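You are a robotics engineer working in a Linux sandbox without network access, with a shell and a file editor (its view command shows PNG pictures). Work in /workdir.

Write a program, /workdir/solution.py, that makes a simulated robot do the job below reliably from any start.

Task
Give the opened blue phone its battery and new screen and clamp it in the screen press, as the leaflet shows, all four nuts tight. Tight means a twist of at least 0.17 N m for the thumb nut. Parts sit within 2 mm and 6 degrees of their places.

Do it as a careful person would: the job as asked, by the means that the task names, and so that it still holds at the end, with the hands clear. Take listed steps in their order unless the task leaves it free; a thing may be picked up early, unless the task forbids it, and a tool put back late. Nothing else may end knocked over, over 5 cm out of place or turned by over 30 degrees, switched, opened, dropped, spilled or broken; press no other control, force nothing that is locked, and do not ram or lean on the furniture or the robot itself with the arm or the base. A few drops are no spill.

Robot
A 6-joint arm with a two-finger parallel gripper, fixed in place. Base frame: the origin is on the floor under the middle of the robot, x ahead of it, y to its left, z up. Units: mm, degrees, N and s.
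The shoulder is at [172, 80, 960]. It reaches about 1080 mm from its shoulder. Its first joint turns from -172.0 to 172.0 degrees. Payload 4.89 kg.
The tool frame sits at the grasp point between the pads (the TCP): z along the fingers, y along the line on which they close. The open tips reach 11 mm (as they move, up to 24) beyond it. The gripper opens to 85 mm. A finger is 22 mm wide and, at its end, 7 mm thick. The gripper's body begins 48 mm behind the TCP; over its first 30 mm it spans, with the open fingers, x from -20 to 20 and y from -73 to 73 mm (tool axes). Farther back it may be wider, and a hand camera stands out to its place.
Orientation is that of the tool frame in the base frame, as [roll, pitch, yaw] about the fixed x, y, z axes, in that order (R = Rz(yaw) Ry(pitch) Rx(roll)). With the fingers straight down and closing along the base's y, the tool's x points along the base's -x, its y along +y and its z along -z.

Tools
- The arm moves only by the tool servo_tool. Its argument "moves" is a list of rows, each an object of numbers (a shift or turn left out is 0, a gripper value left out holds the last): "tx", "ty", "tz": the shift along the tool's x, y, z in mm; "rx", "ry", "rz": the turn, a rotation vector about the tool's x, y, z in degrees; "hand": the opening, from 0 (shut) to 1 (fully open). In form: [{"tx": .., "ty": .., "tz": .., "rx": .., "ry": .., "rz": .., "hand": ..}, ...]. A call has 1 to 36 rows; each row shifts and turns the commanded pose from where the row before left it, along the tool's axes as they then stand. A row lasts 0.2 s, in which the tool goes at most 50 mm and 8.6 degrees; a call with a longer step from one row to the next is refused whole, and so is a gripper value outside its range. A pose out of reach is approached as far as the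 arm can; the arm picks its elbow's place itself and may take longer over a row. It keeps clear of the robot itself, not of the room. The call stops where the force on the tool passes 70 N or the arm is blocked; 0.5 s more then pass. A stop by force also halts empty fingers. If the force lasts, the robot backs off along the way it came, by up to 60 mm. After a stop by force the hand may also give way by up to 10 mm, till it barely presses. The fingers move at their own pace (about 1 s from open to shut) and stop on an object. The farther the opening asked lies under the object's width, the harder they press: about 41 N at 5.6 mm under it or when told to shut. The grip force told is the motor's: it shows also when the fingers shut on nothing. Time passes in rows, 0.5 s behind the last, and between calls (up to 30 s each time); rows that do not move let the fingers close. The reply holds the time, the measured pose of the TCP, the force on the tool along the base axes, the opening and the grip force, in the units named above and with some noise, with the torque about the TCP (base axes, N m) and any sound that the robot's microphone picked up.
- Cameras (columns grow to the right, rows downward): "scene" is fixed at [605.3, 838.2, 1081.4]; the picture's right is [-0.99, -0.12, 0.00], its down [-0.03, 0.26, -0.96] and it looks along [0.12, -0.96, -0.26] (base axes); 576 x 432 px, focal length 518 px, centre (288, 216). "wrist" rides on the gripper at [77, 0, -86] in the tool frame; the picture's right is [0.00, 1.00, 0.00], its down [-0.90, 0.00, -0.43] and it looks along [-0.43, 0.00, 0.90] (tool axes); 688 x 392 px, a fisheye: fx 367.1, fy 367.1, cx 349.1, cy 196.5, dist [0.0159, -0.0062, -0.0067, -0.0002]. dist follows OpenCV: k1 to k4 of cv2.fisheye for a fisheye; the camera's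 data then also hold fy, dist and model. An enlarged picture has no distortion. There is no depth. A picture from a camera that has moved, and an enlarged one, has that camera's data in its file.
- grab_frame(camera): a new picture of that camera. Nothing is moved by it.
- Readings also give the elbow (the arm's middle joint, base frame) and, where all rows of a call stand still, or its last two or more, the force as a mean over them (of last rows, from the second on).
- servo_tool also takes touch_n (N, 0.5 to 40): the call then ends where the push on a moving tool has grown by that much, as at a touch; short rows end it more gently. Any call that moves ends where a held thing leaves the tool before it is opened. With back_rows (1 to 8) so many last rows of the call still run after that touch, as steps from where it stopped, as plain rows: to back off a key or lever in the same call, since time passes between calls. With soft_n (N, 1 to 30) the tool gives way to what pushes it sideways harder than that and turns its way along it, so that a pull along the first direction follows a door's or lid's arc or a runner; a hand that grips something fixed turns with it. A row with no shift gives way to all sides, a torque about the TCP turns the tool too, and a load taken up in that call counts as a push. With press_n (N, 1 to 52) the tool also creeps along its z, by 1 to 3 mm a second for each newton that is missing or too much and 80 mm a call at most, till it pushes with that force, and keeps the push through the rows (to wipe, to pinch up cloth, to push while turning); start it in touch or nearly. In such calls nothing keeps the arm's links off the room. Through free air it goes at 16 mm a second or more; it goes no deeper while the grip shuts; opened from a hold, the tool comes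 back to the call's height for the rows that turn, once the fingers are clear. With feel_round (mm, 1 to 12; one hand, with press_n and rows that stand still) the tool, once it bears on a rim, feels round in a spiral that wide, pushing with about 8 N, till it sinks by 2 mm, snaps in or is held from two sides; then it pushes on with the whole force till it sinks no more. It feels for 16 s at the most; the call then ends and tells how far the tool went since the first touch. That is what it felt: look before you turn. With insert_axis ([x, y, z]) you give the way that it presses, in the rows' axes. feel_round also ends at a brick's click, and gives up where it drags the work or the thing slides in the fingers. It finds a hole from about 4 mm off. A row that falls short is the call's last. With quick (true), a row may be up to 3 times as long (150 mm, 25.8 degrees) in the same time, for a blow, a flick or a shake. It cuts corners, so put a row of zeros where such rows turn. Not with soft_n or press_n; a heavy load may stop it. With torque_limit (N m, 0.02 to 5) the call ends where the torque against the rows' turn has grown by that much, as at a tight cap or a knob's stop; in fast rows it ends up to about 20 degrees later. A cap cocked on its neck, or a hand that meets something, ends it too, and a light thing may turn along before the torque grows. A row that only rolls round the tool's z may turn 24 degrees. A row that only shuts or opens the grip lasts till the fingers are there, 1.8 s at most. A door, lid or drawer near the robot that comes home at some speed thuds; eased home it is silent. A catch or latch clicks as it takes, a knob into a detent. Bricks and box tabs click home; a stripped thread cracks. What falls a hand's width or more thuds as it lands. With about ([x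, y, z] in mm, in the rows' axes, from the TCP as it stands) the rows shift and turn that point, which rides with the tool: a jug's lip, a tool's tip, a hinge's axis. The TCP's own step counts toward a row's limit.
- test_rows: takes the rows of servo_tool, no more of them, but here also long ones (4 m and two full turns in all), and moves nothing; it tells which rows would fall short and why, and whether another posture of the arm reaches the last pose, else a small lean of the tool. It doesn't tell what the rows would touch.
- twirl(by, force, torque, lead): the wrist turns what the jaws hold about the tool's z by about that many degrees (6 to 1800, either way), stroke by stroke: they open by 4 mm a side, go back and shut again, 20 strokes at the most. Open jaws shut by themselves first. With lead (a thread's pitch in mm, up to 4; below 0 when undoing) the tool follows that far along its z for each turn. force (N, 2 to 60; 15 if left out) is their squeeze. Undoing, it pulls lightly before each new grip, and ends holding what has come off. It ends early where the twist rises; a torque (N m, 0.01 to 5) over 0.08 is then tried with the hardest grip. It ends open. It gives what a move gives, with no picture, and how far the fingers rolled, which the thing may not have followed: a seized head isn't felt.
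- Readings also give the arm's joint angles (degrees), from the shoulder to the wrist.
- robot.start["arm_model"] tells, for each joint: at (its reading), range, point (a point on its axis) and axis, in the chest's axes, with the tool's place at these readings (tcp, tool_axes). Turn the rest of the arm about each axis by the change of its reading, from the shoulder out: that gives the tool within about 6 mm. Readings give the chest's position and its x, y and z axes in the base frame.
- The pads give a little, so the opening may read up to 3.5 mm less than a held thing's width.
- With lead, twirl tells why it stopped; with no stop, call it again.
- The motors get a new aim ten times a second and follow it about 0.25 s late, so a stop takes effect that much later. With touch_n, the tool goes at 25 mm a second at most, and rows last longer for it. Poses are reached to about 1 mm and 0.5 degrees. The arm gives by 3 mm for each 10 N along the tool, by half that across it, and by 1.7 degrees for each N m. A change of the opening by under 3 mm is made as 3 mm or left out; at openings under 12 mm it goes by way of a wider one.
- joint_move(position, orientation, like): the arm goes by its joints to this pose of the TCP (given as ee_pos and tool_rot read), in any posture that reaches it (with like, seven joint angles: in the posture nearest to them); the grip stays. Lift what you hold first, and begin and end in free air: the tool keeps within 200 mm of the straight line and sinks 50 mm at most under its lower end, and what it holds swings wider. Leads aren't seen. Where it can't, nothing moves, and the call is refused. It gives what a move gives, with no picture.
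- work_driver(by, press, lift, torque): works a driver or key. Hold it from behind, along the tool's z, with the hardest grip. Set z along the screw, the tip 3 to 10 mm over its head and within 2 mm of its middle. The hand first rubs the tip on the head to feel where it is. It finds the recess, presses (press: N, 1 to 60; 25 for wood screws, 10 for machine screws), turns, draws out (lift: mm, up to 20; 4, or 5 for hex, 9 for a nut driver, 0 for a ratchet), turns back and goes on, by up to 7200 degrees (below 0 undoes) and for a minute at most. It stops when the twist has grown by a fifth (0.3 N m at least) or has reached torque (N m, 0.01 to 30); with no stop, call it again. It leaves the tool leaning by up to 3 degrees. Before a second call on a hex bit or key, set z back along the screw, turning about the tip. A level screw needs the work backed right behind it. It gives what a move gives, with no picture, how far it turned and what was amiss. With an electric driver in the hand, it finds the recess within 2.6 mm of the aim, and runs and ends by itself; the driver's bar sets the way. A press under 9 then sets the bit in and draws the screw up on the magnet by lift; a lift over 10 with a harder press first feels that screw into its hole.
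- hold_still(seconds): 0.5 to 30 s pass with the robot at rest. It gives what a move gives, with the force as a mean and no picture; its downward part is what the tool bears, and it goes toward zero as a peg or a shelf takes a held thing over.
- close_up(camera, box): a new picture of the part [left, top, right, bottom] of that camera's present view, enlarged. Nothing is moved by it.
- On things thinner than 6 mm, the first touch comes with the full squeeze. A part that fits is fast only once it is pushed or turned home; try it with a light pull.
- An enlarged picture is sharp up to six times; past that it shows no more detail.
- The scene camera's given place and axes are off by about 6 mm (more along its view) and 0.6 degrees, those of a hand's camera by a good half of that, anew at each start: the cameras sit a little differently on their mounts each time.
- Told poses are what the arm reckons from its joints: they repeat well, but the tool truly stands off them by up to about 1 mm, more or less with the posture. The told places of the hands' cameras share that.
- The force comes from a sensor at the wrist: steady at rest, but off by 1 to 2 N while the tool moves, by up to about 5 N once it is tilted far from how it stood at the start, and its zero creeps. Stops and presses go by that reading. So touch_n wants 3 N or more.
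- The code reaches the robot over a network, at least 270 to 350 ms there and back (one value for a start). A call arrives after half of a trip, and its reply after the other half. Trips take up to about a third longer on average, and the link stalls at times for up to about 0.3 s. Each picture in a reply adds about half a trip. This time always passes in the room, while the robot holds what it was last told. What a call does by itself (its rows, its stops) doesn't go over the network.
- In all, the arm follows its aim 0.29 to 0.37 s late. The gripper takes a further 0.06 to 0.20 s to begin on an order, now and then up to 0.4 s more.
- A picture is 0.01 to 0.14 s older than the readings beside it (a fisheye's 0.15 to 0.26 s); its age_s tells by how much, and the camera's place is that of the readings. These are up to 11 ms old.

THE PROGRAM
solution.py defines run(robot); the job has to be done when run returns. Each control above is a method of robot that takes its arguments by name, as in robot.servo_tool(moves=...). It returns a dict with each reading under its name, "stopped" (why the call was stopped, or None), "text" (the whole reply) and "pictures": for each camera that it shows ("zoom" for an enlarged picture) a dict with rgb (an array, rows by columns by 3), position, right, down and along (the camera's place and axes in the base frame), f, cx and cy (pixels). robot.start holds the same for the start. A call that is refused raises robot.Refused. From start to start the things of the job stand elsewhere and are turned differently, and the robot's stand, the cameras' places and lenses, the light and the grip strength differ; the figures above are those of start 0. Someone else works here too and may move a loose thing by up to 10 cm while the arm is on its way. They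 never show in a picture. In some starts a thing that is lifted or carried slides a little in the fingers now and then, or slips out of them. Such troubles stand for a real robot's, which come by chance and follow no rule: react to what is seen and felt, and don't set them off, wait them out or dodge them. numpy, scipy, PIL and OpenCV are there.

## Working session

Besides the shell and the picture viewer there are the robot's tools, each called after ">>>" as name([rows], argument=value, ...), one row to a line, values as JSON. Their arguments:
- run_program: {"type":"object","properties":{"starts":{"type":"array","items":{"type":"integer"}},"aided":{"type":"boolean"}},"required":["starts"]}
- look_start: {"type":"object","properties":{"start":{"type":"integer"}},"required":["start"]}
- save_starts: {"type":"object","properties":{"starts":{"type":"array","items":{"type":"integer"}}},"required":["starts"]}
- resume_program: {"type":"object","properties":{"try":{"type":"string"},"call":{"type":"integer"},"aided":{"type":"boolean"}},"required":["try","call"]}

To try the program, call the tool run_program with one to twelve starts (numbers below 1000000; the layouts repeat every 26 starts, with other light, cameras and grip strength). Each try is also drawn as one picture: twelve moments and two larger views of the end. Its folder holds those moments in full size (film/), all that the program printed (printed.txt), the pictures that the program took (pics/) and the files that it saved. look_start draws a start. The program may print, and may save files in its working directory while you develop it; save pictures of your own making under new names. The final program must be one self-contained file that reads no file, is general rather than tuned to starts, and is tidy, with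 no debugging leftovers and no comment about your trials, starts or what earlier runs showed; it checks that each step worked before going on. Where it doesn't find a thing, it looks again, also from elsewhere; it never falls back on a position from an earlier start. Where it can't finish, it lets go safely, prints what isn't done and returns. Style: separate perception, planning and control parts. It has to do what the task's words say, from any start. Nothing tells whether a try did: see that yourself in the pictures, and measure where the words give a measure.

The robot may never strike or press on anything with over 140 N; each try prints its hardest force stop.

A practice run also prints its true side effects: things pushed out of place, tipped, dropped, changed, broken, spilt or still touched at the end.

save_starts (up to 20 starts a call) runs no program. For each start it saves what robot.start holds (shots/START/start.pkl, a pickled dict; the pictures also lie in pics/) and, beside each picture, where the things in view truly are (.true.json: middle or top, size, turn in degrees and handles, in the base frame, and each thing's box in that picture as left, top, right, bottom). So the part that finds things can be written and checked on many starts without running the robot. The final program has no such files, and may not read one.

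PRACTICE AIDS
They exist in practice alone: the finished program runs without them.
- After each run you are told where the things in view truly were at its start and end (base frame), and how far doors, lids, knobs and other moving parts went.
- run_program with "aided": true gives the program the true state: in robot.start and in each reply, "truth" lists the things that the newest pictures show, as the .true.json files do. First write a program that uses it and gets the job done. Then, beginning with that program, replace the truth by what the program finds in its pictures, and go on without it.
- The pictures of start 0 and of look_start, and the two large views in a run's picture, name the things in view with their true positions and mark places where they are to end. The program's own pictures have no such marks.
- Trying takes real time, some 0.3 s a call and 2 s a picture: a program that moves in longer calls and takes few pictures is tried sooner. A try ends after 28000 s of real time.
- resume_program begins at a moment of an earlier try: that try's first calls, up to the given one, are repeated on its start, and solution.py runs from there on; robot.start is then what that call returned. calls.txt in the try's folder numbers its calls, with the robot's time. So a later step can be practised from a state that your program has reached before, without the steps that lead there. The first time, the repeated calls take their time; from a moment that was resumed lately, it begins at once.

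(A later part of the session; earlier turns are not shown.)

```bash
cd /workdir; cat src/5_planning.py src/6_control.py
```

```text
# ======================================================================================
# Planning
# ======================================================================================


@dataclass(eq=False)
class Thing:
    kind: Kind
    pose: Pose
    fitted: bool = False    # it has been put into the press

    @property
    def solid(self):
        return self.kind.solid.at(self.pose)


class Scene:
    """What is known of the bench."""

    def __init__(self, base):
        self.base = Thing(BASE, base, True)
        self.mat = base.p[2] - BASE.height
        self.things = [self.base]
        self.spread = None      # the points of the mat on which things were laid out
        self.taken = NOTHING    # room on the mat that is not free, though no part stands there

    def restock(self, loose):
        """Replace what was known of the loose things."""
        if len(self.things) == 1:
            self.spread = np.vstack([thing.solid.corners()[:, :2] for thing in self.things + loose])
        self.things = self.fitted + loose
        for thing in loose:
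            if thing.kind.perch:
                self.taken += Boxes.of((-50, 50, -80, 80, -20, 0)).at(thing.pose)

    @property
    def fitted(self):
        return [thing for thing in self.things if thing.fitted]

    def wanted(self):
        """How many parts of each kind have yet to go in."""
        return Counter(step.kind for step in LEAFLET) - Counter(thing.kind for thing in self.fitted)

    def on_press(self, thing):
        return bool((np.abs(self.base.pose.inv()(thing.pose.p)[:2]) < [62, 92]).all())

    def solids(self, *but):
        return sum((thing.solid for thing in self.things if thing not in but), NOTHING)

    def loose(self, kind):
        return [thing for thing in self.things if thing.kind is kind and not thing.fitted]

    def move_base(self, pose):
        """The base has been seen anew; what sits on it goes along."""
        shift = pose @ self.base.pose.inv()
        for thing in self.things:
            if thing.fitted:
                thing.pose = pose if thing is self.base else shift @ thing.pose

    def host(self, step):
        return next(t for t in self.things if t.fitted and t.kind is (BASE if step.ledge is None else PHONE))

    def seat(self, step):
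        return self.host(step).pose @ step.seat

    def top(self, *but):
        return self.solids(*but).corners()[:, 2].max()

    @property
    def floor(self):
        return Boxes.of((-3000, 3000, -3000, 3000, self.mat - 200, self.mat - 4))


class Reach:
    """The arm's kinematics in closed form: which poses it can take."""

    ROLL_LIMIT = 172.5

    def __init__(self, start):
        model = start["arm_model"]
        points, axes = np.array(model["point"]) + start["chest position"], np.array(model["axis"])
        tcp = np.array(model["tcp"]) + start["chest position"]
        self.origin = points[0]
        self.span = sum(length(np.cross(points[b] - points[a], axes[1])) for a, b in ((1, 3), (3, 4)))
        self.hand = float((tcp - points[5]) @ axes[6])
        centre = tcp - self.hand * axes[6]
        self.side = float((centre - self.origin) @ axes[1])
        self.wrist = float((points[5] - centre) @ axes[5])

    def solve(self, pose):
        """The first joint's angle, the arm's length to spare, and the last joint's angle."""
        z = pose.R[:, 2]
        centre = pose.p - self.hand * z - self.origin
        swing = math.degrees(math.atan2(centre[1], centre[0]) - math.asin(min(1, self.side / length(centre[:2]))))
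        lift_axis = heading(swing + 90)
        wrist_axis = np.cross(lift_axis, z) / length(np.cross(lift_axis, z))
        spare = self.span - length(np.cross(centre + self.wrist * wrist_axis, lift_axis))
        roll = math.degrees(math.atan2(np.cross(wrist_axis, pose.R[:, 0]) @ z, wrist_axis @ pose.R[:, 0]))
        return swing, spare, roll

    def allows(self, pose, spare=4.0):
        _, left, roll = self.solve(pose)
        return left >= spare and abs(roll) <= self.ROLL_LIMIT

    def polar(self, point):
        x, y = point[:2] - self.origin[:2]
        return math.hypot(x, y), math.degrees(math.atan2(y, x))

    def point(self, radius, azimuth, z):
        return self.origin * [1, 1, 0] + radius * heading(azimuth) + z * UP

    def within(self, pose, spare=3.0):
        """The pose, drawn towards the robot as far as it has to be."""
        inward = -heading(self.polar(pose.p)[1])
        for _ in range(5):
            pose = pose.moved(inward * max(0.0, spare - self.solve(pose)[1]))
        return pose

    def unwound(self, pose):
        """Spin and lean, the spin counted so that the last joint does not pass its stop."""
        swing, _, roll = self.solve(pose)
        spin, lean = spin_and_lean(pose)
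        return swing - roll + wrap(spin - swing + roll), lean

    def path(self, start, goal, stride, swing=8.0):
        """Evenly spaced poses after start, up to goal."""
        (spin0, lean0), (spin1, lean1) = self.unwound(start), self.unwound(goal)
        turning = abs(spin1 - spin0) + length(lean1 - lean0)
        n = max(1, math.ceil(max(length(goal.p - start.p) / stride, turning / swing)))
        return [self.within(hand_pose(start.p + (goal.p - start.p) * t, spin0 + (spin1 - spin0) * t,
                                      lean0 + (lean1 - lean0) * t), 1.0) for t in np.arange(1, n + 1) / n]


@dataclass
class Grasp:
    tool: Pose       # in the part's frame
    width: float
    bite: float
    cost: float
    slack: float = 8.0      # how much wider than the part the fingers come down
    aside: float = 0.0      # how far off centre they come down, along the closing line
    skew: float = 0.0       # how far off square they come down; shutting turns the part square

    def arrival(self, pose):
        """The hand's pose before it shuts on a part at this pose."""
        return pose @ Pose.flat(0, 0, 0, self.skew) @ self.tool @ Pose((0, self.aside, 0))

    @property
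    def opening(self):
        return self.width + self.slack + 0.45 * abs(self.skew)


def grasps(kind, leans, offsets=(0.0,)):
    """The ways to take a part: from either end, leaning about the closing line, deep or by its top edges."""
    ways = [(spin, kind.width, kind.bite, 0.0) for spin in ((90, -90) if kind.period else range(0, 360, 15))]
    if kind is STOP:
        ways += [(spin, 70.0, kind.bite, 8.0) for spin in (0, 180)]
    elif kind.height == 8:
        ways += [(spin, kind.width, 3.0, 25.0) for spin in (90, -90)]
    for (spin, width, bite, cost), lean, offset in itertools.product(ways, leans, offsets):
        tool = hand_pose(offset * heading(spin), spin, (0, lean, 0))
        depth = tips_of(tool, width) + bite + (0.5 if lean else 0.0)
        cost += abs(lean) + abs(offset) / 3 + 1.5 * max(0, -lean - 12)     # a backward lean lowers the camera
        yield Grasp(Pose(tool.p - tool.R[:, 2] * tip_reach(width) * [1, 1, 0] - UP * depth, tool.R), width, bite, cost)


def hand_clearance(tool, opening, obstacles):
    """How near the hand comes to the obstacles on its way down to this pose."""
    hand = hand_solid(opening).at(tool) + CAMERA_BODY.grown(5).at(tool)
    return min(hand.at(Pose(UP * rise)).gap(obstacles, 6.0) for rise in (0, 15))


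def roomiest(grasp, pose, obstacles):
    """The grasp with the opening and the side step that suit the neighbours, and its clearance."""
    options = []
    for slack, aside in ((8, 0), (6, 0), (6, 1.5), (6, -1.5), (4, 0), (4, 0.8), (4, -0.8)):
        trial = replace(grasp, slack=slack, aside=aside)
        room = hand_clearance(trial.arrival(pose), trial.opening, obstacles)
        options.append((trial, min(room, slack / 2 - abs(aside))))
        if room >= 4:
            break
    return max(options, key=lambda option: option[1])


def alike(kind, pose):
    """The poses that cannot be told from this one."""
    return [pose @ Pose.flat(0, 0, 0, yaw) for yaw in np.arange(0, 360, kind.period or 30)]


def tips_of(tool, opening):
    """The height of the lowest point of the fingertips."""
    return tool([0, 0, tip_reach(opening)])[2] - 8.0 * abs(tool.R[2, 0])


def letting_go(scene, step, tool, width):
    """The hand's pose for a seat; over a seat in the phone it has to stay higher, and the part falls the rest."""
    if step.ledge is None:
        return tool
    return tool.raised(max(0.0, scene.host(step).pose.p[2] + step.ledge + 0.5 - tips_of(tool, width)))


def can_deliver(scene, reach, thing, end, width, margin=0.0):
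    """Whether the hand can come down to this pose and open there; a negative margin forgives small errors."""
    obstacles = scene.solids(thing).grown([margin, margin, min(margin, 0.0)]) + scene.floor
    return (reach.allows(end, 3.5 + margin) and reach.allows(end.raised(25), 1.5 + margin)
            and hand_clearance(end, width + 4, obstacles) > 0)


def plan_transfer(scene, reach, thing, origin, goals, choices, step=None):
    """The best grasp among the choices, and the goal, for taking a thing to one of the goals; or None."""
    options = []
    for grasp in choices:
        roll = reach.solve(origin @ grasp.tool)[2]
        grasp = replace(grasp, skew=math.copysign(max(0.0, abs(roll) - reach.ROLL_LIMIT + 1), roll))
        start = grasp.arrival(origin)
        if reach.allows(start, 6.0) and reach.allows(start.raised(25)):
            grasp, room = roomiest(grasp, origin, scene.solids(thing) + scene.floor)
            cost = grasp.cost + 12 * max(0.0, 2.5 - room) ** 2 + abs(roll) / 60 + abs(grasp.skew)
            if room > -1:
                options += [(cost + extra + risk + abs(reach.solve(goal @ grasp.tool)[2]) / 60, grasp, goal, margin)
                            for goal, extra in goals for margin, risk in ((2.0, 0), (0.5, 10))]
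    for _, grasp, goal, margin in sorted(options, key=lambda option: option[0]):
        end = letting_go(scene, step, goal @ grasp.tool, grasp.width) if step else goal @ grasp.tool
        if can_deliver(scene, reach, thing, end, grasp.width, margin):
            return grasp, goal
    return None


def plan_fitting(scene, reach, thing, step, origin=None):
    """A grasp that takes the thing straight to its seat; leaning only if the seat is too far for an upright hand."""
    kind, seat = thing.kind, scene.seat(step)
    offsets = (0, -12, 12) if kind.width > 50 else (0, -5, 5, -15, 15) if kind is BATTERY else (0,)
    upright = reach.solve(hand_pose(seat.p + UP * 40, 0))[1] > 3
    choices = grasps(kind, (0,) if upright or kind is NUT else range(-16, 17, 4), offsets)
    goals = [(pose, 0.0) for pose in alike(kind, seat)]
    return plan_transfer(scene, reach, thing, origin or thing.pose, goals, choices, step)


def plan_parking(scene, reach, thing, step):
    """A grasp, leaning if need be, that takes the thing to a free place within easy reach."""
    offsets = (0, -22, 22) if thing.kind.period and thing.kind is not STOP else (0,)
    choices = grasps(thing.kind, range(-40, 41, 4), offsets)
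    places = (place for place in itertools.islice(parking_places(scene, reach, thing), 150)
              if plan_fitting(scene, reach, thing, step, place[0]))
    return plan_transfer(scene, reach, thing, thing.pose, list(itertools.islice(places, 12)), choices)


def parking_places(scene, reach, thing):
    """Free poses on the mat within easy reach, among the other things, each with a cost."""
    kind = thing.kind
    obstacles = scene.solids(thing) + scene.taken
    hull = cv2.convexHull(scene.spread.astype(np.float32))
    room = kind.solid.grown([24, 12 if kind.period else 24, 0])
    _, azimuth = reach.polar(thing.pose.p)
    places = []
    for radius, swing in itertools.product(range(600, 890, 20), np.arange(-50, 50, 1.5)):
        p = reach.point(radius, azimuth + swing, scene.mat + kind.height)
        if cv2.pointPolygonTest(hull, (p[0], p[1]), True) > 25:
            places += [(length(p - thing.pose.p) / 15 + abs(twist) / 8, Pose.flat(*p, thing.pose.yaw + swing + twist))
                       for twist in ((0, -35, 35, -70, 70) if kind.period else (0,))]
    return ((pose, cost) for cost, pose in sorted(places, key=lambda place: place[0])
            if room.at(pose).gap(obstacles, 1.0) > 0)


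def plan_hooking(scene, reach, thing):
    """A path for the shut fingertips that swings one end of a long, far thing towards the robot; or None."""
    _, azimuth = reach.polar(thing.pose.p)
    half = np.abs(thing.kind.solid.corners()).max(0)
    outward = math.copysign(1, thing.pose.R[:, 0] @ heading(azimuth))
    others = scene.solids(thing)
    options = []
    for end, lean, spin in itertools.product((-1, 1), range(-16, 49, 4), (0, 170, 190)):
        R = hand_pose(UP, azimuth + spin, (0, lean, 0)).R
        for behind in range(4, 40):
            tips = thing.pose([outward * (half[0] + behind), end * 0.7 * half[1], -0.55 * thing.kind.height])
            start = Pose(tips + UP * 8.0 * abs(R[2, 0]) - R[:, 2] * tip_reach(0), R)
            if hand_clearance(start, 0, thing.solid) > 1.5:
                break
        if reach.allows(start, 6.0) and hand_clearance(start, 0, others + scene.floor) > 1:
            pivot = thing.pose([0, -end * 0.5 * half[1], 0])
            swings = [Pose(pivot) @ Pose.flat(0, 0, 0, end * outward * a) @ Pose(-pivot) for a in range(0, 71, 5)]
            path = [Pose(swing(start.p), R) for swing in swings]
            blocked = sum(thing.solid.at(swing).gap(others) < 2 or hand_clearance(pose, 0, others) < 2
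                          for swing, pose in zip(swings[::2], path[::2]))
            if all(reach.allows(pose) for pose in path):
                nearer = end * thing.pose.R[:, 1] @ heading(azimuth)
                options.append((abs(lean) + 15 * blocked + 60 * nearer, path, swings[-3] @ thing.pose))
    return min(options, key=lambda option: option[0])[1:] if options else None


# ======================================================================================
# Control
# ======================================================================================


class Trouble(Exception):
    """A step did not go as planned."""


class Arm:
    """Moves the hand to poses in the base frame, by rows relative to its commanded pose."""

    def __init__(self, robot):
        self.robot = robot
        self.reach = Reach(robot.start)
        self.note(robot.start)
        self.aim = self.pose
        self.holding = None     # the width of what is in the fingers

    def note(self, reply):
        self.pose = Pose(reply["ee_pos"], Rotation.from_euler("xyz", reply["tool_rot"], degrees=True).as_matrix())
        self.opening, self.squeeze = reply["grip_width"], reply["gripper_force"]
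        self.force, self.twist = np.array(reply["contact_force"]), reply["ft_torque"][2]
        return reply

    def send(self, rows, **options):
        try:
            return self.note(self.robot.servo_tool(moves=rows, **options))
        except self.robot.Refused as refusal:
            self.aim = self.pose
            raise Trouble(f"a move was refused: {refusal}") from refusal

    def follow(self, poses, rest=1, opening=None, **options):
        """Run through the poses; returns why the arm stopped short, or None."""
        poses = poses + poses[-1:] * rest
        for first in range(0, len(poses), 36):
            rows = []
            for pose in poses[first:first + 36]:
                step, self.aim = self.aim.inv() @ pose, pose
                rows.append(dict(zip(("tx", "ty", "tz", "rx", "ry", "rz"), map(float, [*step.p, *turn_of(step.R)]))))
            if opening is not None:
                rows[0]["hand"] = min(1.0, opening / FULL_OPENING)
            reply = self.send(rows, **options)
            stopped = reply["stopped"] or ("out of reach" if "out of reach" in reply["text"] else None)
            if stopped:
                self.aim = self.pose
                break
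        if self.holding and not self.has(self.holding):
            self.holding = None
            raise Trouble("the part slipped out of the fingers")
        if not stopped and length(self.force) < 5:
            off = self.aim.inv() @ self.pose
            self.aim = self.aim.nudged((0.3 if length(off.p) < 1.2 else 0.7) * np.r_[off.p, turn_of(off.R)])
        return stopped

    def route(self, goals, stride):
        stops = [self.aim, *goals]
        return [pose for a, b in zip(stops, stops[1:]) for pose in self.reach.path(a, b, stride)]

    def move(self, *goals, opening=None):
        """Go through free air by way of the goals."""
        stopped = self.follow(self.route(goals, 30.0 if self.holding else 45.0), opening=opening)
        if stopped:
            raise Trouble(f"the arm stopped on its way ({stopped})")

    def travel(self, goal, height, opening=None):
        """Rise to the height, cross over, and come down to the goal."""
        goal = self.reach.within(goal)
        ends = [self.reach.within(pose.raised(max(0.0, height - pose.p[2]))) for pose in (self.aim, goal)]
        (spin0, lean0), (spin1, lean1) = (self.reach.unwound(pose) for pose in ends)
        if length(lean1 - lean0) > 8 and not self.holding:
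            ends[1:1] = [self.reach.within(hand_pose(pose.p, spin)) for pose, spin in zip(ends, (spin0, spin1))]
        if opening is not None and self.aim.p[2] < height - 5:
            self.move(ends.pop(0))
        self.move(*ends, goal, opening=opening)

    def settle(self, goal, shift, twist):
        """Come to the goal within these errors; as small steps are ignored, each try begins by backing off."""
        for _ in range(12):
            off = goal.inv() @ self.pose
            if (np.abs(off.p) <= shift).all() and abs(turn_of(off.R)[2]) <= twist or length(self.force) > 6:
                return
            self.move(goal.raised(2.5), goal.raised(2.5), goal)

    def feel_along(self, goals, force):
        """Go gently by way of the goals; returns whether something was met."""
        return self.follow(self.route(goals, 2.5), rest=0, touch_n=force) is not None

    def roll(self, angle, end, pace=22.0, **options):
        """Turn about the tool's own axis, clockwise from above, while the TCP goes to `end`."""
        n = max(1, math.ceil(abs(angle) / pace))
        spin, start = spin_and_lean(self.aim)[0], self.aim.p
        return self.follow([hand_pose(start + (end - start) * k / n, spin - angle * k / n) for k in range(1, n + 1)],
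                           rest=0, **options)

    def jaws(self, opening):
        self.holding = None
        self.send([{"hand": float(np.clip(opening / FULL_OPENING, 0, 1))}])

    def grip(self, width, under=FULL_OPENING):
        """Shut on a thing of this width, asking for so much less; returns whether it is between the fingers."""
        self.jaws(width - under)
        self.holding = width if self.has(width) else None
        return self.has(width)

    def has(self, width):
        return self.squeeze > 6 and width - 5 < self.opening < width + 1.5


class Eye:
    """The wrist camera."""

    def __init__(self, arm):
        self.arm = arm
        self.lens = arm.robot.start["pictures"]["wrist"]
        told = arm.pose.inv() @ Pose(self.lens["position"], self.axes(self.lens))
        self.told_turn, self.mount = told.R, told

    @staticmethod
    def axes(picture):
        return Rotation.from_matrix(np.column_stack([picture[k] for k in ("right", "down", "along")])).as_matrix()

    def view(self, picture):
        tool = Pose(self.arm.pose.p, self.axes(picture) @ self.told_turn.T)
        return View(picture, tool, self.arm.opening, self.mount)

    def look(self, points=None, margin=8):
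        """A whole picture, or an enlarged one of the part of it that holds the points."""
        if points is None:
            return self.view(self.arm.robot.grab_frame(camera="wrist")["pictures"]["wrist"])
        size = np.array(self.lens["rgb"].shape[1::-1])
        uv = np.clip(View(self.lens, self.arm.pose, 0, self.mount).project(points), 0, size)
        half = np.maximum(np.ptp(uv, axis=0) / 2 + margin, 58)
        middle = (uv.min(0) + uv.max(0)) / 2
        box = np.clip([middle - half, middle + half], 0, size).astype(int)
        return self.view(self.arm.robot.close_up(camera="wrist", box=box.ravel().tolist())["pictures"]["zoom"])
```

```bash
cd /workdir; sed -n 1,330p src/7_job.py
```

```text
# ======================================================================================
# The job
# ======================================================================================

SEEN = 0.45         # the share of a part's edges that must be found for it to count as seen
POSSIBLE, SURE = 0.4, 0.7       # resemblances
ATTEMPTS = 8
LOOKOUT = 1080.0    # the height from which the bench is first looked for
BENCH_HEIGHTS = range(690, 830, 22)


class Lookout:
    """Finds the press and the parts, and keeps the scene up to date."""

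    def __init__(self, arm):
        self.arm, self.reach, self.eye = arm, arm.reach, Eye(arm)
        self.scene = None
        self.doubts = []        # sightings that a closer look did not bear out

    def look_down(self, radius, azimuth, z, points=None):
        self.arm.travel(hand_pose(self.reach.point(radius, azimuth, z), azimuth), z, FULL_OPENING)
        return self.eye.look(points)

    def find_base(self):
        """The press base, and the view in which it was found."""
        for radius, azimuth in itertools.product((620, 740, 500), (0, -35, 35, -70, 70)):
            view = self.look_down(radius, azimuth, LOOKOUT)
            sightings = [s for z in BENCH_HEIGHTS for s in sightings_of(view, BASE, z, 1, NOTHING, (5, 5, 15, 0, 0, 3))]
            score, pose = max(sightings, key=lambda sighting: sighting[0], default=(0, None))
            log("base", score, pose)
            if score > 0.55:
                return pose, view
        raise Trouble("the press was not found")

    def get_bearings(self):
        """Find the base, look at it from several sides and touch it, to learn where the camera sits on the hand."""
        base, far_view = self.find_base()
        _, azimuth = self.reach.polar(base.p)
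        views = []
        for spin, lean, back in ((0, -20, 70), (-110, 0, 20), (110, 0, 20), (0, 0, 0)):
            spot = base.p + UP * 150 - heading(azimuth) * back
            self.arm.travel(hand_pose(spot, azimuth + spin, (0, lean, 0)), spot[2], FULL_OPENING)
            views.append(self.eye.look(BASE.solid.grown(12).at(base).corners()))
        self.arm.jaws(45)
        fingers = self.eye.look(self.arm.pose(finger_edges(self.arm.opening)[:, :3]), 25)
        base, mount, quality = calibrate(views + [far_view], fingers, *rough_mount(views, base), 5.0)
        log("calibrated", base, quality, mount.p)
        if quality < 0.65:
            raise Trouble("the views of the press do not agree")
        rise = self.feel_surface(base.p, azimuth) - base.p[2]
        log("touched", rise)
        if abs(rise) < 6:
            base, mount, quality = calibrate(views + [far_view], fingers, base.raised(rise), mount.moved(-UP * rise), 0)
            log("calibrated", base, quality, mount.p)
        self.eye.mount, self.scene = mount, Scene(base)

    def feel_surface(self, point, spin):
        """The height at which the shut fingertips meet a surface that is expected at the point."""
        end = self.reach.within(hand_pose(point + UP * tip_reach(0), spin), 8.0)
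        self.arm.jaws(0)
        self.arm.move(end.raised(14))
        self.arm.feel_along([end.raised(-8)], 4)
        log("touch", self.arm.pose.p - end.p, self.arm.force)
        height = tips_of(self.arm.pose, 0)
        self.arm.move(end.raised(110))
        return height

    def see(self, thing, view, sigma, spans=None, kind=None):
        pose, quality = fit(view, kind or thing.kind, thing.pose, self.scene.solids(thing), sigma, spans)
        log("see", thing.kind.name, pose, quality, (thing.pose.inv() @ pose))
        return pose, quality

    def see_base(self, view):
        for span, needed in ((3, 0.55), (14, SEEN)):
            pose, quality = self.see(self.scene.base, view, (2, 2, 0.2, 0, 0, 1), (span, span, 0, 0, 0, span / 2))
            if quality >= needed:
                return self.scene.move_base(pose)
        raise Trouble("the base is not where it was")

    def see_held(self, view, thing, grasp):
        """Measure how the part sits in the fingers; it may have slid or swung between the pads."""
        kind, expected = thing.kind.squeezed(view.opening), view.tool @ grasp.tool.inv()
        closing = np.abs(grasp.tool.R[:, 1]) > 0.7
        thing.pose = expected
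        sigma = np.r_[np.where(closing, 0.3, [2, 2, 0.3]), np.where(closing, 1, 0.3)]
        pose, quality = self.see(thing, view, sigma, kind=kind)
        for swing in (0, -18, 18):
            if quality < (0.6 if swing else 0.8) * kind.clarity:
                thing.pose = expected.nudged(np.r_[0, 0, 0, closing * swing])
                slid = self.see(thing, view, np.r_[np.where(closing, 0.3, 3), np.where(closing, 5, 0.3)],
                                np.r_[np.where(closing, 0, [12, 12, 6]), np.where(closing, 10, 0)], kind)
                if slid[1] > quality + (0.15 if swing else 0.08):
                    pose, quality = slid
        thing.pose, grasp.tool = pose, pose.inv() @ view.tool
        if quality < 0.3:
            raise Trouble(f"it is unclear how the {kind.name} sits in the fingers")

    def hover_over(self, point, points=None):
        radius, azimuth = self.reach.polar(point)
        z = max(self.scene.top() + 35, point[2] + 105 + 0.8 * max(0.0, radius - 900))
        return self.look_down(radius + 10, azimuth, z, points)

    def search_about(self, point, kind):
        """Sightings from close by of a part that may have fallen near the point."""
        scene = self.scene
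        view = self.hover_over(np.r_[point[:2], max(point[2], scene.mat + 50)])
        heights = scene.mat + kind.height + np.arange(0, 70, 9)
        fitted = sum((thing.solid for thing in scene.fitted), NOTHING)
        found = [(score, kind, pose) for score, pose in search_closely(view, kind, heights, fitted)]
        log("searched", [(round(float(s), 2), p) for s, _, p in found])
        return found

    def inspect(self, thing):
        """Look at a loose part from close by; search its surroundings if it is not as expected."""
        kind = thing.kind
        view = self.hover_over(thing.pose.p, thing.solid.grown(14).corners())
        others = sum((other.solid for other in self.scene.fitted), NOTHING)
        pose, quality = self.see(thing, view, (3, 3, 0.3, 0, 0, 3), (10, 10, 0, 0, 0, 8))
        if kind is SCREEN:
            turned = fit(view, kind, pose @ Pose.flat(0, 0, 0, 180), others)
            pose, quality = max((pose, quality), turned, key=lambda option: option[1])
        free, free_quality = fit(view, kind, pose, others, (3, 3, 5, 6, 6, 3))
        log("free", pose.inv() @ free, free_quality, resemblance(view, kind, pose, quality, others))
        if quality >= 0.8 * kind.clarity and abs(free.p[2] - pose.p[2]) < 2.7 and free_quality < quality + 0.12:
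            thing.pose = pose
            return
        found = [(resemblance(view, kind, pose, quality, others), kind, pose)] + self.search_about(pose.p, kind)
        siblings = [other for other in self.scene.things if other is not thing]
        found = sort_out(found, {kind: 1}, siblings)
        if not found or found[0][0] < SURE:
            self.doubts.append((kind, thing.pose.p))
            raise Trouble(f"the {kind.name} is not where it was")
        thing.pose = found[0][2]

    def survey(self, places, wanted):
        """Sightings of the wanted parts from above the places (radius, and azimuth from the base's)."""
        scene = self.scene
        _, azimuth = self.reach.polar(scene.base.pose.p)
        views = [self.look_down(radius, azimuth + swing, scene.mat + 320) for radius, swing in places]
        score, base = max((s for view in views for s in sightings_of(view, BASE, scene.base.pose.p[2], 1, NOTHING)),
                          key=lambda sighting: sighting[0], default=(0, None))
        if score > 0.6 and length(base.p - scene.base.pose.p) > 6:
            scene.move_base(base)
        fitted = sum((thing.solid for thing in scene.fitted), NOTHING)
        return [(score, kind, pose) for view in views for kind, count in wanted.items()
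                for score, pose in sightings_of(view, kind, scene.mat + kind.perch + kind.height, count + 2, fitted)]

    def take_stock(self, kind, last_seen=None):
        """Find the loose parts anew, and keep looking from elsewhere while one of this kind is missing."""
        scene = self.scene
        wanted = scene.wanted()
        far = float(np.clip(self.reach.polar(scene.base.pose.p)[0] - 80, 660, 740))
        searches = [lambda: self.survey([(far, 18), (far, -2), (far, -22), (590, -15), (590, 15)], wanted),
                    lambda: [] if last_seen is None else self.search_about(last_seen, kind),
                    lambda: self.search_about(scene.base.pose.p, kind),
                    lambda: self.survey([(far, 36), (far + 50, 8), (far + 50, -12), (far, -40), (480, -25), (480, 20)],
                                        wanted)]
        sightings = []
        for search in searches:
            for score, k, pose in search():
                score -= 0.2 * sum(k is doubted and length(pose.p - p) < 15 for doubted, p in self.doubts)
                if score > POSSIBLE:
                    sightings.append((score, k, pose))
            found = sort_out(sightings, wanted, scene.fitted)
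            log("stock", [(k.name, round(float(s), 2), p.p.round()) for s, k, p in found])
            if sum(k is kind and score > SURE for score, k, _ in found) == wanted[kind]:
                break
        scene.restock([Thing(k, pose) for _, k, pose in found])

    def is_seated(self, thing, step):
        """Look whether the part sits in its place; if so, it counts as fitted from now on."""
        scene = self.scene
        view = self.eye.look(scene.base.solid.corners())
        self.see_base(view)
        seat = thing.pose = min(alike(thing.kind, scene.seat(step)), key=lambda p: abs(wrap(p.yaw - thing.pose.yaw)))
        pose, quality = self.see(thing, view, (1, 1, 1.5, 1, 1, 1))
        off = seat.inv() @ pose
        log("placed", thing.kind.name, off, quality)
        thing.fitted = (quality >= SEEN and length(off.p[:2]) < 1.8 and abs(off.p[2]) < 1.6
                        and abs(off.yaw) < 3 and off.tilt < 2)
        thing.pose = self.see(thing, view, (1, 1, 0, 0, 0, 1))[0] if thing.fitted else pose
        return thing.fitted


class Job:
    """Takes the parts to the press, one by one, and tightens the nuts."""

    def __init__(self, robot):
        self.arm = Arm(robot)
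        self.reach = self.arm.reach
        self.lookout = Lookout(self.arm)
        self.eye = self.lookout.eye
        self.held = None        # the thing in the fingers, and its grasp
        self.last_seen = None   # where the part in work was last

    @property
    def scene(self):
        return self.lookout.scene

    # ---- handling ------------------------------------------------------------------

    def held_solid(self, margin=0.0):
        thing, grasp = self.held
        return thing.kind.solid.grown(margin).at(self.arm.pose @ grasp.tool.inv())

    def clear_height(self):
        """The height of the TCP at which the hand, and what it holds, pass over everything."""
        if not self.held:
            return self.scene.top() + 35
        hanging = self.arm.pose.p[2] - self.held_solid().corners()[:, 2].min()
        return self.scene.top(self.held[0]) + 10 + max(hanging, 25.0)

    def go_over(self, pose, opening=None, rise=0.0):
        """Travel to above the pose, high enough to clear everything."""
        height = self.clear_height()
        self.arm.travel(pose.raised(max(rise, height - pose.p[2])), height, opening)

    def back_off(self, rise):
        self.arm.travel(self.arm.aim.raised(max(rise, self.clear_height() - self.arm.aim.p[2])), 0)

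    def pick(self, thing, grasp):
        kind, arm = thing.kind, self.arm

        def at_part():
            return grasp.arrival(thing.pose)

        self.go_over(at_part(), grasp.opening, grasp.bite + 12)
        if arm.follow(arm.route([at_part().raised(grasp.bite + 10)], 5.0), touch_n=8):
            raise Trouble(f"the hand met something over the {kind.name}")
        view = self.eye.look(thing.solid.grown(4).corners())
        pose, quality = self.lookout.see(thing, view, (2, 2, 0.3, 0, 0, 1.5), (2.5, 2.5, 0, 0, 0, 1.5))
        if quality < SEEN:
            raise Trouble(f"the {kind.name} is no longer under the hand")
        thing.pose = pose
        # A thin part that has left its perch is only taken well if the fingertips feel what it lies on.
        sounding = kind.thin and abs(pose.p[2] - self.scene.mat - kind.perch - kind.height) > 3
        if arm.feel_along([at_part().raised(grasp.bite + 2.5), at_part().raised(-5 * sounding)], 6):
            rise = arm.pose.p[2] - at_part().p[2]
            log("met", rise)
            if rise > min(3.0, grasp.bite - 1):
                raise Trouble(f"the fingers met something beside the {kind.name}")
            thing.pose = pose.raised(rise + min(1.2, kind.height - grasp.bite))
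        arm.settle(at_part(), (1, 1, 0.3 if grasp.bite < 4 else 0.7), 1)
        off = at_part().inv() @ arm.pose
        if not arm.grip(grasp.width, 5.6 if kind.thin else 8 if kind.soft else FULL_OPENING):
            raise Trouble(f"the {kind.name} is not between the fingers")
        log("gripped", self.arm.opening, self.arm.squeeze, self.arm.force)
        grasp.tool = grasp.tool @ Pose(off.p * [1, 0, 1], turn(turn_of(off.R) * [0, 1, 0]))
        self.held = thing, grasp

    def let_go(self, slack):
        self.arm.jaws(self.held[1].width + slack)
        self.held = None

    def setting_down(self, goal):
        """The hand's pose that puts the held part at the goal; upright if it has swung too far in the fingers."""
        thing, grasp = self.held
        end = goal @ grasp.tool
        if can_deliver(self.scene, self.reach, thing, end, grasp.width, -1.0):
            return end
        return self.reach.within(hand_pose(end.p, spin_and_lean(end)[0]))

    def park(self, goal):
        """Set the held part down on the mat."""
        thing, grasp = self.held
        self.go_over(self.setting_down(goal))
        with suppress(Trouble):
            self.lookout.see_held(self.eye.look(self.held_solid(8).corners()), thing, grasp)
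        end = self.setting_down(goal)
        self.arm.move(end.raised(32))
        self.arm.feel_along([end.raised(-8)], 8)
        if self.arm.pose.p[2] > end.p[2] + 5:
            self.scene.taken += thing.kind.solid.at(goal)
            raise Trouble(f"something lies where the {thing.kind.name} was to be set down")
        thing.pose = goal
        self.let_go(8)

    def put_away(self):
        """Set the held part down at the nearest free place."""
        thing, grasp = self.held
        thing.pose = self.arm.pose @ grasp.tool.inv()
        for goal, _ in parking_places(self.scene, self.reach, thing):
            if can_deliver(self.scene, self.reach, thing, self.setting_down(goal), grasp.width):
                return self.park(goal)
        raise Trouble(f"there is no room to set the {thing.kind.name} down")

    def hook(self, thing, path, outcome):
        """Swing a far part nearer with the shut fingertips."""
        self.go_over(path[0], 0)
        self.arm.move(path[0].raised(thing.kind.height + 25))
        if self.arm.feel_along(path[:1], 6):
            raise Trouble(f"the fingers met something behind the {thing.kind.name}")
        self.arm.feel_along(path[1:], 12)
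        thing.pose = outcome

    def line_up(self, step, target):
        """Bring the held part to just over what guides it into its seat, correcting by sight on the way down."""
        thing, grasp = self.held
        arm = self.arm
        rises = [step.lead_in + 5, step.lead_in + 2] if step.ledge is None else [step.lead_in + 3, 3.5, 0]
        self.go_over(target())
        for rise in rises:
            view = self.eye.look(np.r_[self.scene.base.solid.corners(), self.held_solid(8).corners()])
            self.lookout.see_held(view, thing, grasp)
            self.lookout.see_base(view)
            if not can_deliver(self.scene, self.reach, thing, target(), grasp.width, -1.0):
                raise Trouble(f"the {thing.kind.name} has slid too far in the fingers")
            here = target().raised(max(arm.aim.p[2] - target().p[2], rise + 2))
            if arm.follow(arm.route([here, target().raised(rise)], 5.0), touch_n=8):
                raise Trouble(f"the {thing.kind.name} met something over its seat")
        arm.settle(target().raised(rises[-1]), *(((0.4, 0.4, 1), 0.3) if rises[-1] else ((0.25, 0.25, 0.3), 0.2)))

    def push_home(self, end):
        """Lower the held part until it bears, easing it past a catch; returns whether it got there."""
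        for _ in range(3):
            self.arm.feel_along([end.raised(-2)], 7)
            above = self.arm.pose.p[2] - end.p[2]
            if above < 1.3 or above > 8:
                break
            log("caught", end.inv() @ self.arm.pose, self.arm.force)
            pressed = end.raised(above - 2.5)
            self.arm.follow([pressed.moved(1.3 * heading(a)) for a in range(0, 540, 60)] + [pressed], touch_n=18)
            above = self.arm.pose.p[2] - end.p[2]
        log("down", end.inv() @ self.arm.pose, self.arm.force)
        return above < 1.3

    def place(self, step, goal):
        """Carry the held part to its seat and let it go there."""
        thing, grasp = self.held
```

```bash
cd /workdir; sed -n 331,800p src/7_job.py; cat dev/debug.py
```

```text
        turned = self.scene.seat(step).inv() @ goal

        def target():
            return letting_go(self.scene, step, self.scene.seat(step) @ turned @ grasp.tool, grasp.width)

        for _ in range(3):
            self.line_up(step, target)
            if step.ledge is not None or self.push_home(target().raised(THREAD_START if thing.kind is NUT else 0)):
                break
        else:
            raise Trouble(f"the {thing.kind.name} does not go home")
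        thing.pose = self.scene.seat(step) @ turned
        if thing.kind is NUT:
            self.spin_down(thing, FREE_RUN)
        else:
            self.let_go(3.2 if thing.kind is BATTERY else 5)

    # ---- the nuts ------------------------------------------------------------------

    def reach_for_nut(self, nut, roll):
        """Bring the open fingers down round a nut on its stud, the last joint at this angle."""
        swing = self.reach.solve(hand_pose(nut.pose.p, 0))[0]
        at_nut = hand_pose(nut.pose.p + UP * (tip_reach(NUT.width) - NUT.bite), swing - roll)
        self.arm.travel(at_nut.raised(NUT.bite + 6), at_nut.p[2] + NUT.bite + 6, NUT.width + 9)
        if self.arm.follow(self.arm.route([at_nut], 5.0), touch_n=10):
            raise Trouble("the fingers met something beside a nut")

    def spin_down(self, nut, travel):
        """Run the nut in the fingers down its thread in long strokes; stops early if it binds."""
        arm, self.held = self.arm, None
        spot = np.r_[nut.pose.p[:2], arm.pose.p[2]]
        left = 360.0 * travel / THREAD_PITCH
        while True:
            stroke = np.clip(165 - self.reach.solve(arm.aim)[2], 0, left)
            spot = spot - UP * THREAD_PITCH * stroke / 360
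            bound = arm.roll(stroke, spot, torque_limit=0.12)
            log("stroke", stroke, bound, arm.force, arm.twist, arm.pose.p - spot)
            arm.jaws(NUT.width + 7)
            left -= stroke
            if bound or left < 5:
                return
            arm.aim = Pose(arm.pose.p, arm.aim.R)
            arm.roll(-min(330, 30 * math.ceil(left / 30), 165 + self.reach.solve(arm.aim)[2]), spot)
            if not arm.grip(NUT.width, 5.6):
                raise Trouble("the nut is no longer on its stud")

    def turn_nut(self, nut, angle):
        """Turn a nut on by the angle at most; returns whether it took the full torque."""
        arm = self.arm
        self.reach_for_nut(nut, -60)
        unloaded = arm.twist
        if not arm.grip(NUT.width):
            raise Trouble("the nut is no longer on its stud")
        before, spin = arm.twist - unloaded, spin_and_lean(arm.pose)[0]
        limit = float(np.clip(NUT_TORQUE - before, 0.03, 0.35))
        tight = arm.roll(angle, arm.aim.p, pace=5, torque_limit=limit) is not None
        log("turned", wrap(spin - spin_and_lean(arm.pose)[0]), tight, before, arm.twist - unloaded, arm.force, arm.squeeze)
        arm.jaws(NUT.width + 9)
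        return tight

    def tighten(self):
        """Go round the nuts crosswise in small steps, so that the bars stay level, until all hold twice running."""
        nuts = [thing for thing in self.scene.fitted if thing.kind is NUT]
        held_before = False
        for lap in range(14):
            self.lookout.see_base(self.lookout.hover_over(self.scene.base.pose.p, self.scene.base.solid.corners()))
            all_hold = all([self.turn_nut(nut, 35 if lap < 7 else 70) for nut in nuts])
            if all_hold and held_before:
                return True
            held_before = all_hold
        return False

    # ---- the steps -----------------------------------------------------------------

    def finish_in_place(self, thing, step):
        """Deal with a part that lies at its seat already; returns whether it is in."""
        off = self.scene.seat(step).inv() @ thing.pose
        if length(off.p[:2]) > 3:
            return False
        if thing.kind is NUT and off.p[2] > 1.2:
            thing.pose = self.scene.seat(step).raised(off.p[2])
            self.reach_for_nut(thing, -160)
            if self.arm.grip(NUT.width):
                self.push_home(self.arm.aim.raised(min(0.0, THREAD_START - off.p[2])))
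                self.spin_down(thing, min(off.p[2] - 0.6, FREE_RUN))
            self.step_back()
        found = thing.pose
        if not self.lookout.is_seated(thing, step):
            thing.pose = found
            if thing.kind is NUT:
                raise Trouble("the nut does not run down its stud")
        return thing.fitted

    def step_back(self):
        self.back_off(45)
        self.arm.jaws(FULL_OPENING)

    def try_step(self, step):
        """One move towards getting a part in; returns whether it is in."""
        scene, reach = self.scene, self.reach
        if not scene.loose(step.kind):
            raise Trouble(f"no {step.kind.name} was found")
        thing = min(scene.loose(step.kind), key=lambda t: (not scene.on_press(t), reach.polar(t.pose.p)[0]))
        self.last_seen = thing.pose.p
        self.lookout.inspect(thing)
        if self.finish_in_place(thing, step):
            return True
        if way := plan_fitting(scene, reach, thing, step):
            log("plan fit", step.kind.name, spin_and_lean(way[0].tool), way[0].tool.p, way[0].slack, way[0].aside)
            self.pick(thing, way[0])
            self.place(step, way[1])
            self.step_back()
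            return self.lookout.is_seated(thing, step)
        if way := plan_parking(scene, reach, thing, step):
            log("plan park", step.kind.name, spin_and_lean(way[0].tool), way[0].tool.p, way[0].slack, way[0].aside, way[1])
            self.pick(thing, way[0])
            self.park(way[1])
        elif not scene.on_press(thing) and (way := plan_hooking(scene, reach, thing)):
            log("plan hook", way[0][0], spin_and_lean(way[0][0]), way[1])
            self.hook(thing, *way)
            self.back_off(0)
            self.lookout.take_stock(step.kind, thing.pose.p)
        else:
            raise Trouble(f"there is no way to take the {step.kind.name}")
        return False

    def free_hand(self):
        """After a mishap: raise the hand and set down what it still holds."""
        if self.held:
            self.last_seen = self.arm.pose.p * [1, 1, 0]
        if not (self.held and self.arm.holding):
            self.held = None
            self.arm.jaws(self.arm.opening + 5)
        self.back_off(0)
        if self.held:
            self.put_away()

    def persist(self, action, kind):
        """Repeat an action until it reports success, recovering from mishaps in between."""
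        mishap = None
        for _ in range(ATTEMPTS):
            try:
                if mishap:
                    self.free_hand()
                    self.lookout.take_stock(kind, self.last_seen)
                    mishap = None
                if action():
                    return
            except Trouble as trouble:
                log("TROUBLE", trouble)
                mishap = trouble
        raise mishap or Trouble("no attempt worked")

    def get_ready(self):
        for attempts_left in (2, 1, 0):
            try:
                self.lookout.get_bearings()
                return self.lookout.take_stock(LEAFLET[0].kind)
            except Trouble as trouble:
                log("TROUBLE", trouble)
                if not attempts_left:
                    raise

    def withdraw(self):
        """End with empty fingers, clear of the work."""
        for _ in range(3):
            with suppress(Trouble):
                if self.scene:
                    self.free_hand()
                self.arm.travel(self.arm.aim.raised(100), 0)
                return

    def run(self):
        to_do = [f"putting in the {step.kind.name}" for step in LEAFLET] + ["tightening the nuts"]
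        try:
            self.get_ready()
            for step in LEAFLET:
                self.persist(lambda: self.try_step(step), step.kind)
                del to_do[0]
            self.persist(lambda: self.tighten() or not print("The nuts are as tight as the fingers can turn them."), NUT)
            print("The phone is clamped in the press.")
        except Trouble as trouble:
            print(f"Stopped because {trouble}. Not done: {', '.join(to_do)}.")
        finally:
            self.withdraw()


def run(robot):
    Job(robot).run()

import pickle, time
np.set_printoptions(suppress=True, precision=2, linewidth=200)
Pose.__repr__ = lambda s: f"<{s.p[0]:.2f} {s.p[1]:.2f} {s.p[2]:.2f} r {turn_of(s.R)[0]:.1f} {turn_of(s.R)[1]:.1f} yaw {s.yaw:.2f}>"
DBG = dict(n=0, arm=None, fits=[])
def log(*a):
    print(f"[{DBG.get('clock', 0):.0f}s]" if DBG['arm'] else '', *[round(float(x), 2) if isinstance(x, (float, np.floating)) else x for x in a], flush=True)
_init = Arm.__init__
def _arm_init(self, robot): _init(self, robot); DBG['arm'] = self
Arm.__init__ = _arm_init
_look = Eye.look
def _eye_look(self, *a, **k):
    v = _look(self, *a, **k); DBG['n'] += 1; v.n = DBG['n']; v.canvas = v.rgb[:, :, ::-1].copy()
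    pickle.dump(dict(jpg=cv2.imencode('.jpg', v.canvas, [1, 97])[1], f=v.f, cx=v.centre[0], cy=v.centre[1], dist=v.dist, tool=(v.tool.p, v.tool.R), mount=(v.mount.p, v.mount.R), opening=v.opening), open(f'v{v.n:03d}.pkl', 'wb'))
    return v
Eye.look = _eye_look
_fit = fit
def fit(view, kind, pose, others, *a, **k):
    p, q = _fit(view, kind, pose, others, *a, **k)
    if hasattr(view, 'n'):
        col = (255, 0, 255) if kind is BASE else (0, 255, 0) if q > .4 else (0, 0, 255)
        for u in view.project(p(visible_edges(view, kind, p, others)[:, :3])): cv2.circle(view.canvas, tuple(np.rint(u * 16).astype(int)), 14, col, -1, cv2.LINE_AA, 4)
        cv2.putText(view.canvas, str(view.n), (5, 22), 0, .7, (0, 255, 255), 2)
        cv2.imwrite(f'v{view.n:03d}.jpg', view.canvas)
        pickle.dump((view.n, kind.name, (pose.p, pose.R), (others.centres, others.axes, others.halves), a, k, (p.p, p.R), q), open('fits.pkl', 'ab'))
        DBG['last'] = view.n
    return p, q
_log = log
def log(*a): _log(*(((f"v{DBG.get('last')}",) if a[0] == 'see' else ()) + a))
import sys
sys.stdout = open('log.txt', 'w')
_run = run
def run(robot):
    pickle.dump({k: v for k, v in robot.start.items()}, open('start.pkl', 'wb')); t0 = time.time()
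    try: _run(robot); DBG['arm'] and log('END real', time.time() - t0, 'cpu', time.process_time(), 'at', time.strftime('%H:%M:%S'))
    except Exception:
        import traceback; traceback.print_exc(file=sys.stdout); sys.stdout.flush(); print('CRASH', traceback.format_exc()[-300:], file=sys.stderr)
_note = Arm.note
def _arm_note(self, reply):
    r = _note(self, reply); DBG['clock'] = reply.get('clock', 0)
    known = ('clock', 'ee_pos', 'tool_rot', 'contact_force', 'mean force', 'ft_torque', 'grip_width', 'gripper_force', 'joint', 'elbow', 'chest', 'truth', 'fingers rolled', 'strokes')
    extra = [l for l in reply.get('text', '').split('\n') if l.strip() and not l.startswith(known)]
    if extra and DBG['arm']: log('  !', ' | '.join(extra)[:300])
    return r
Arm.note = _arm_note
```

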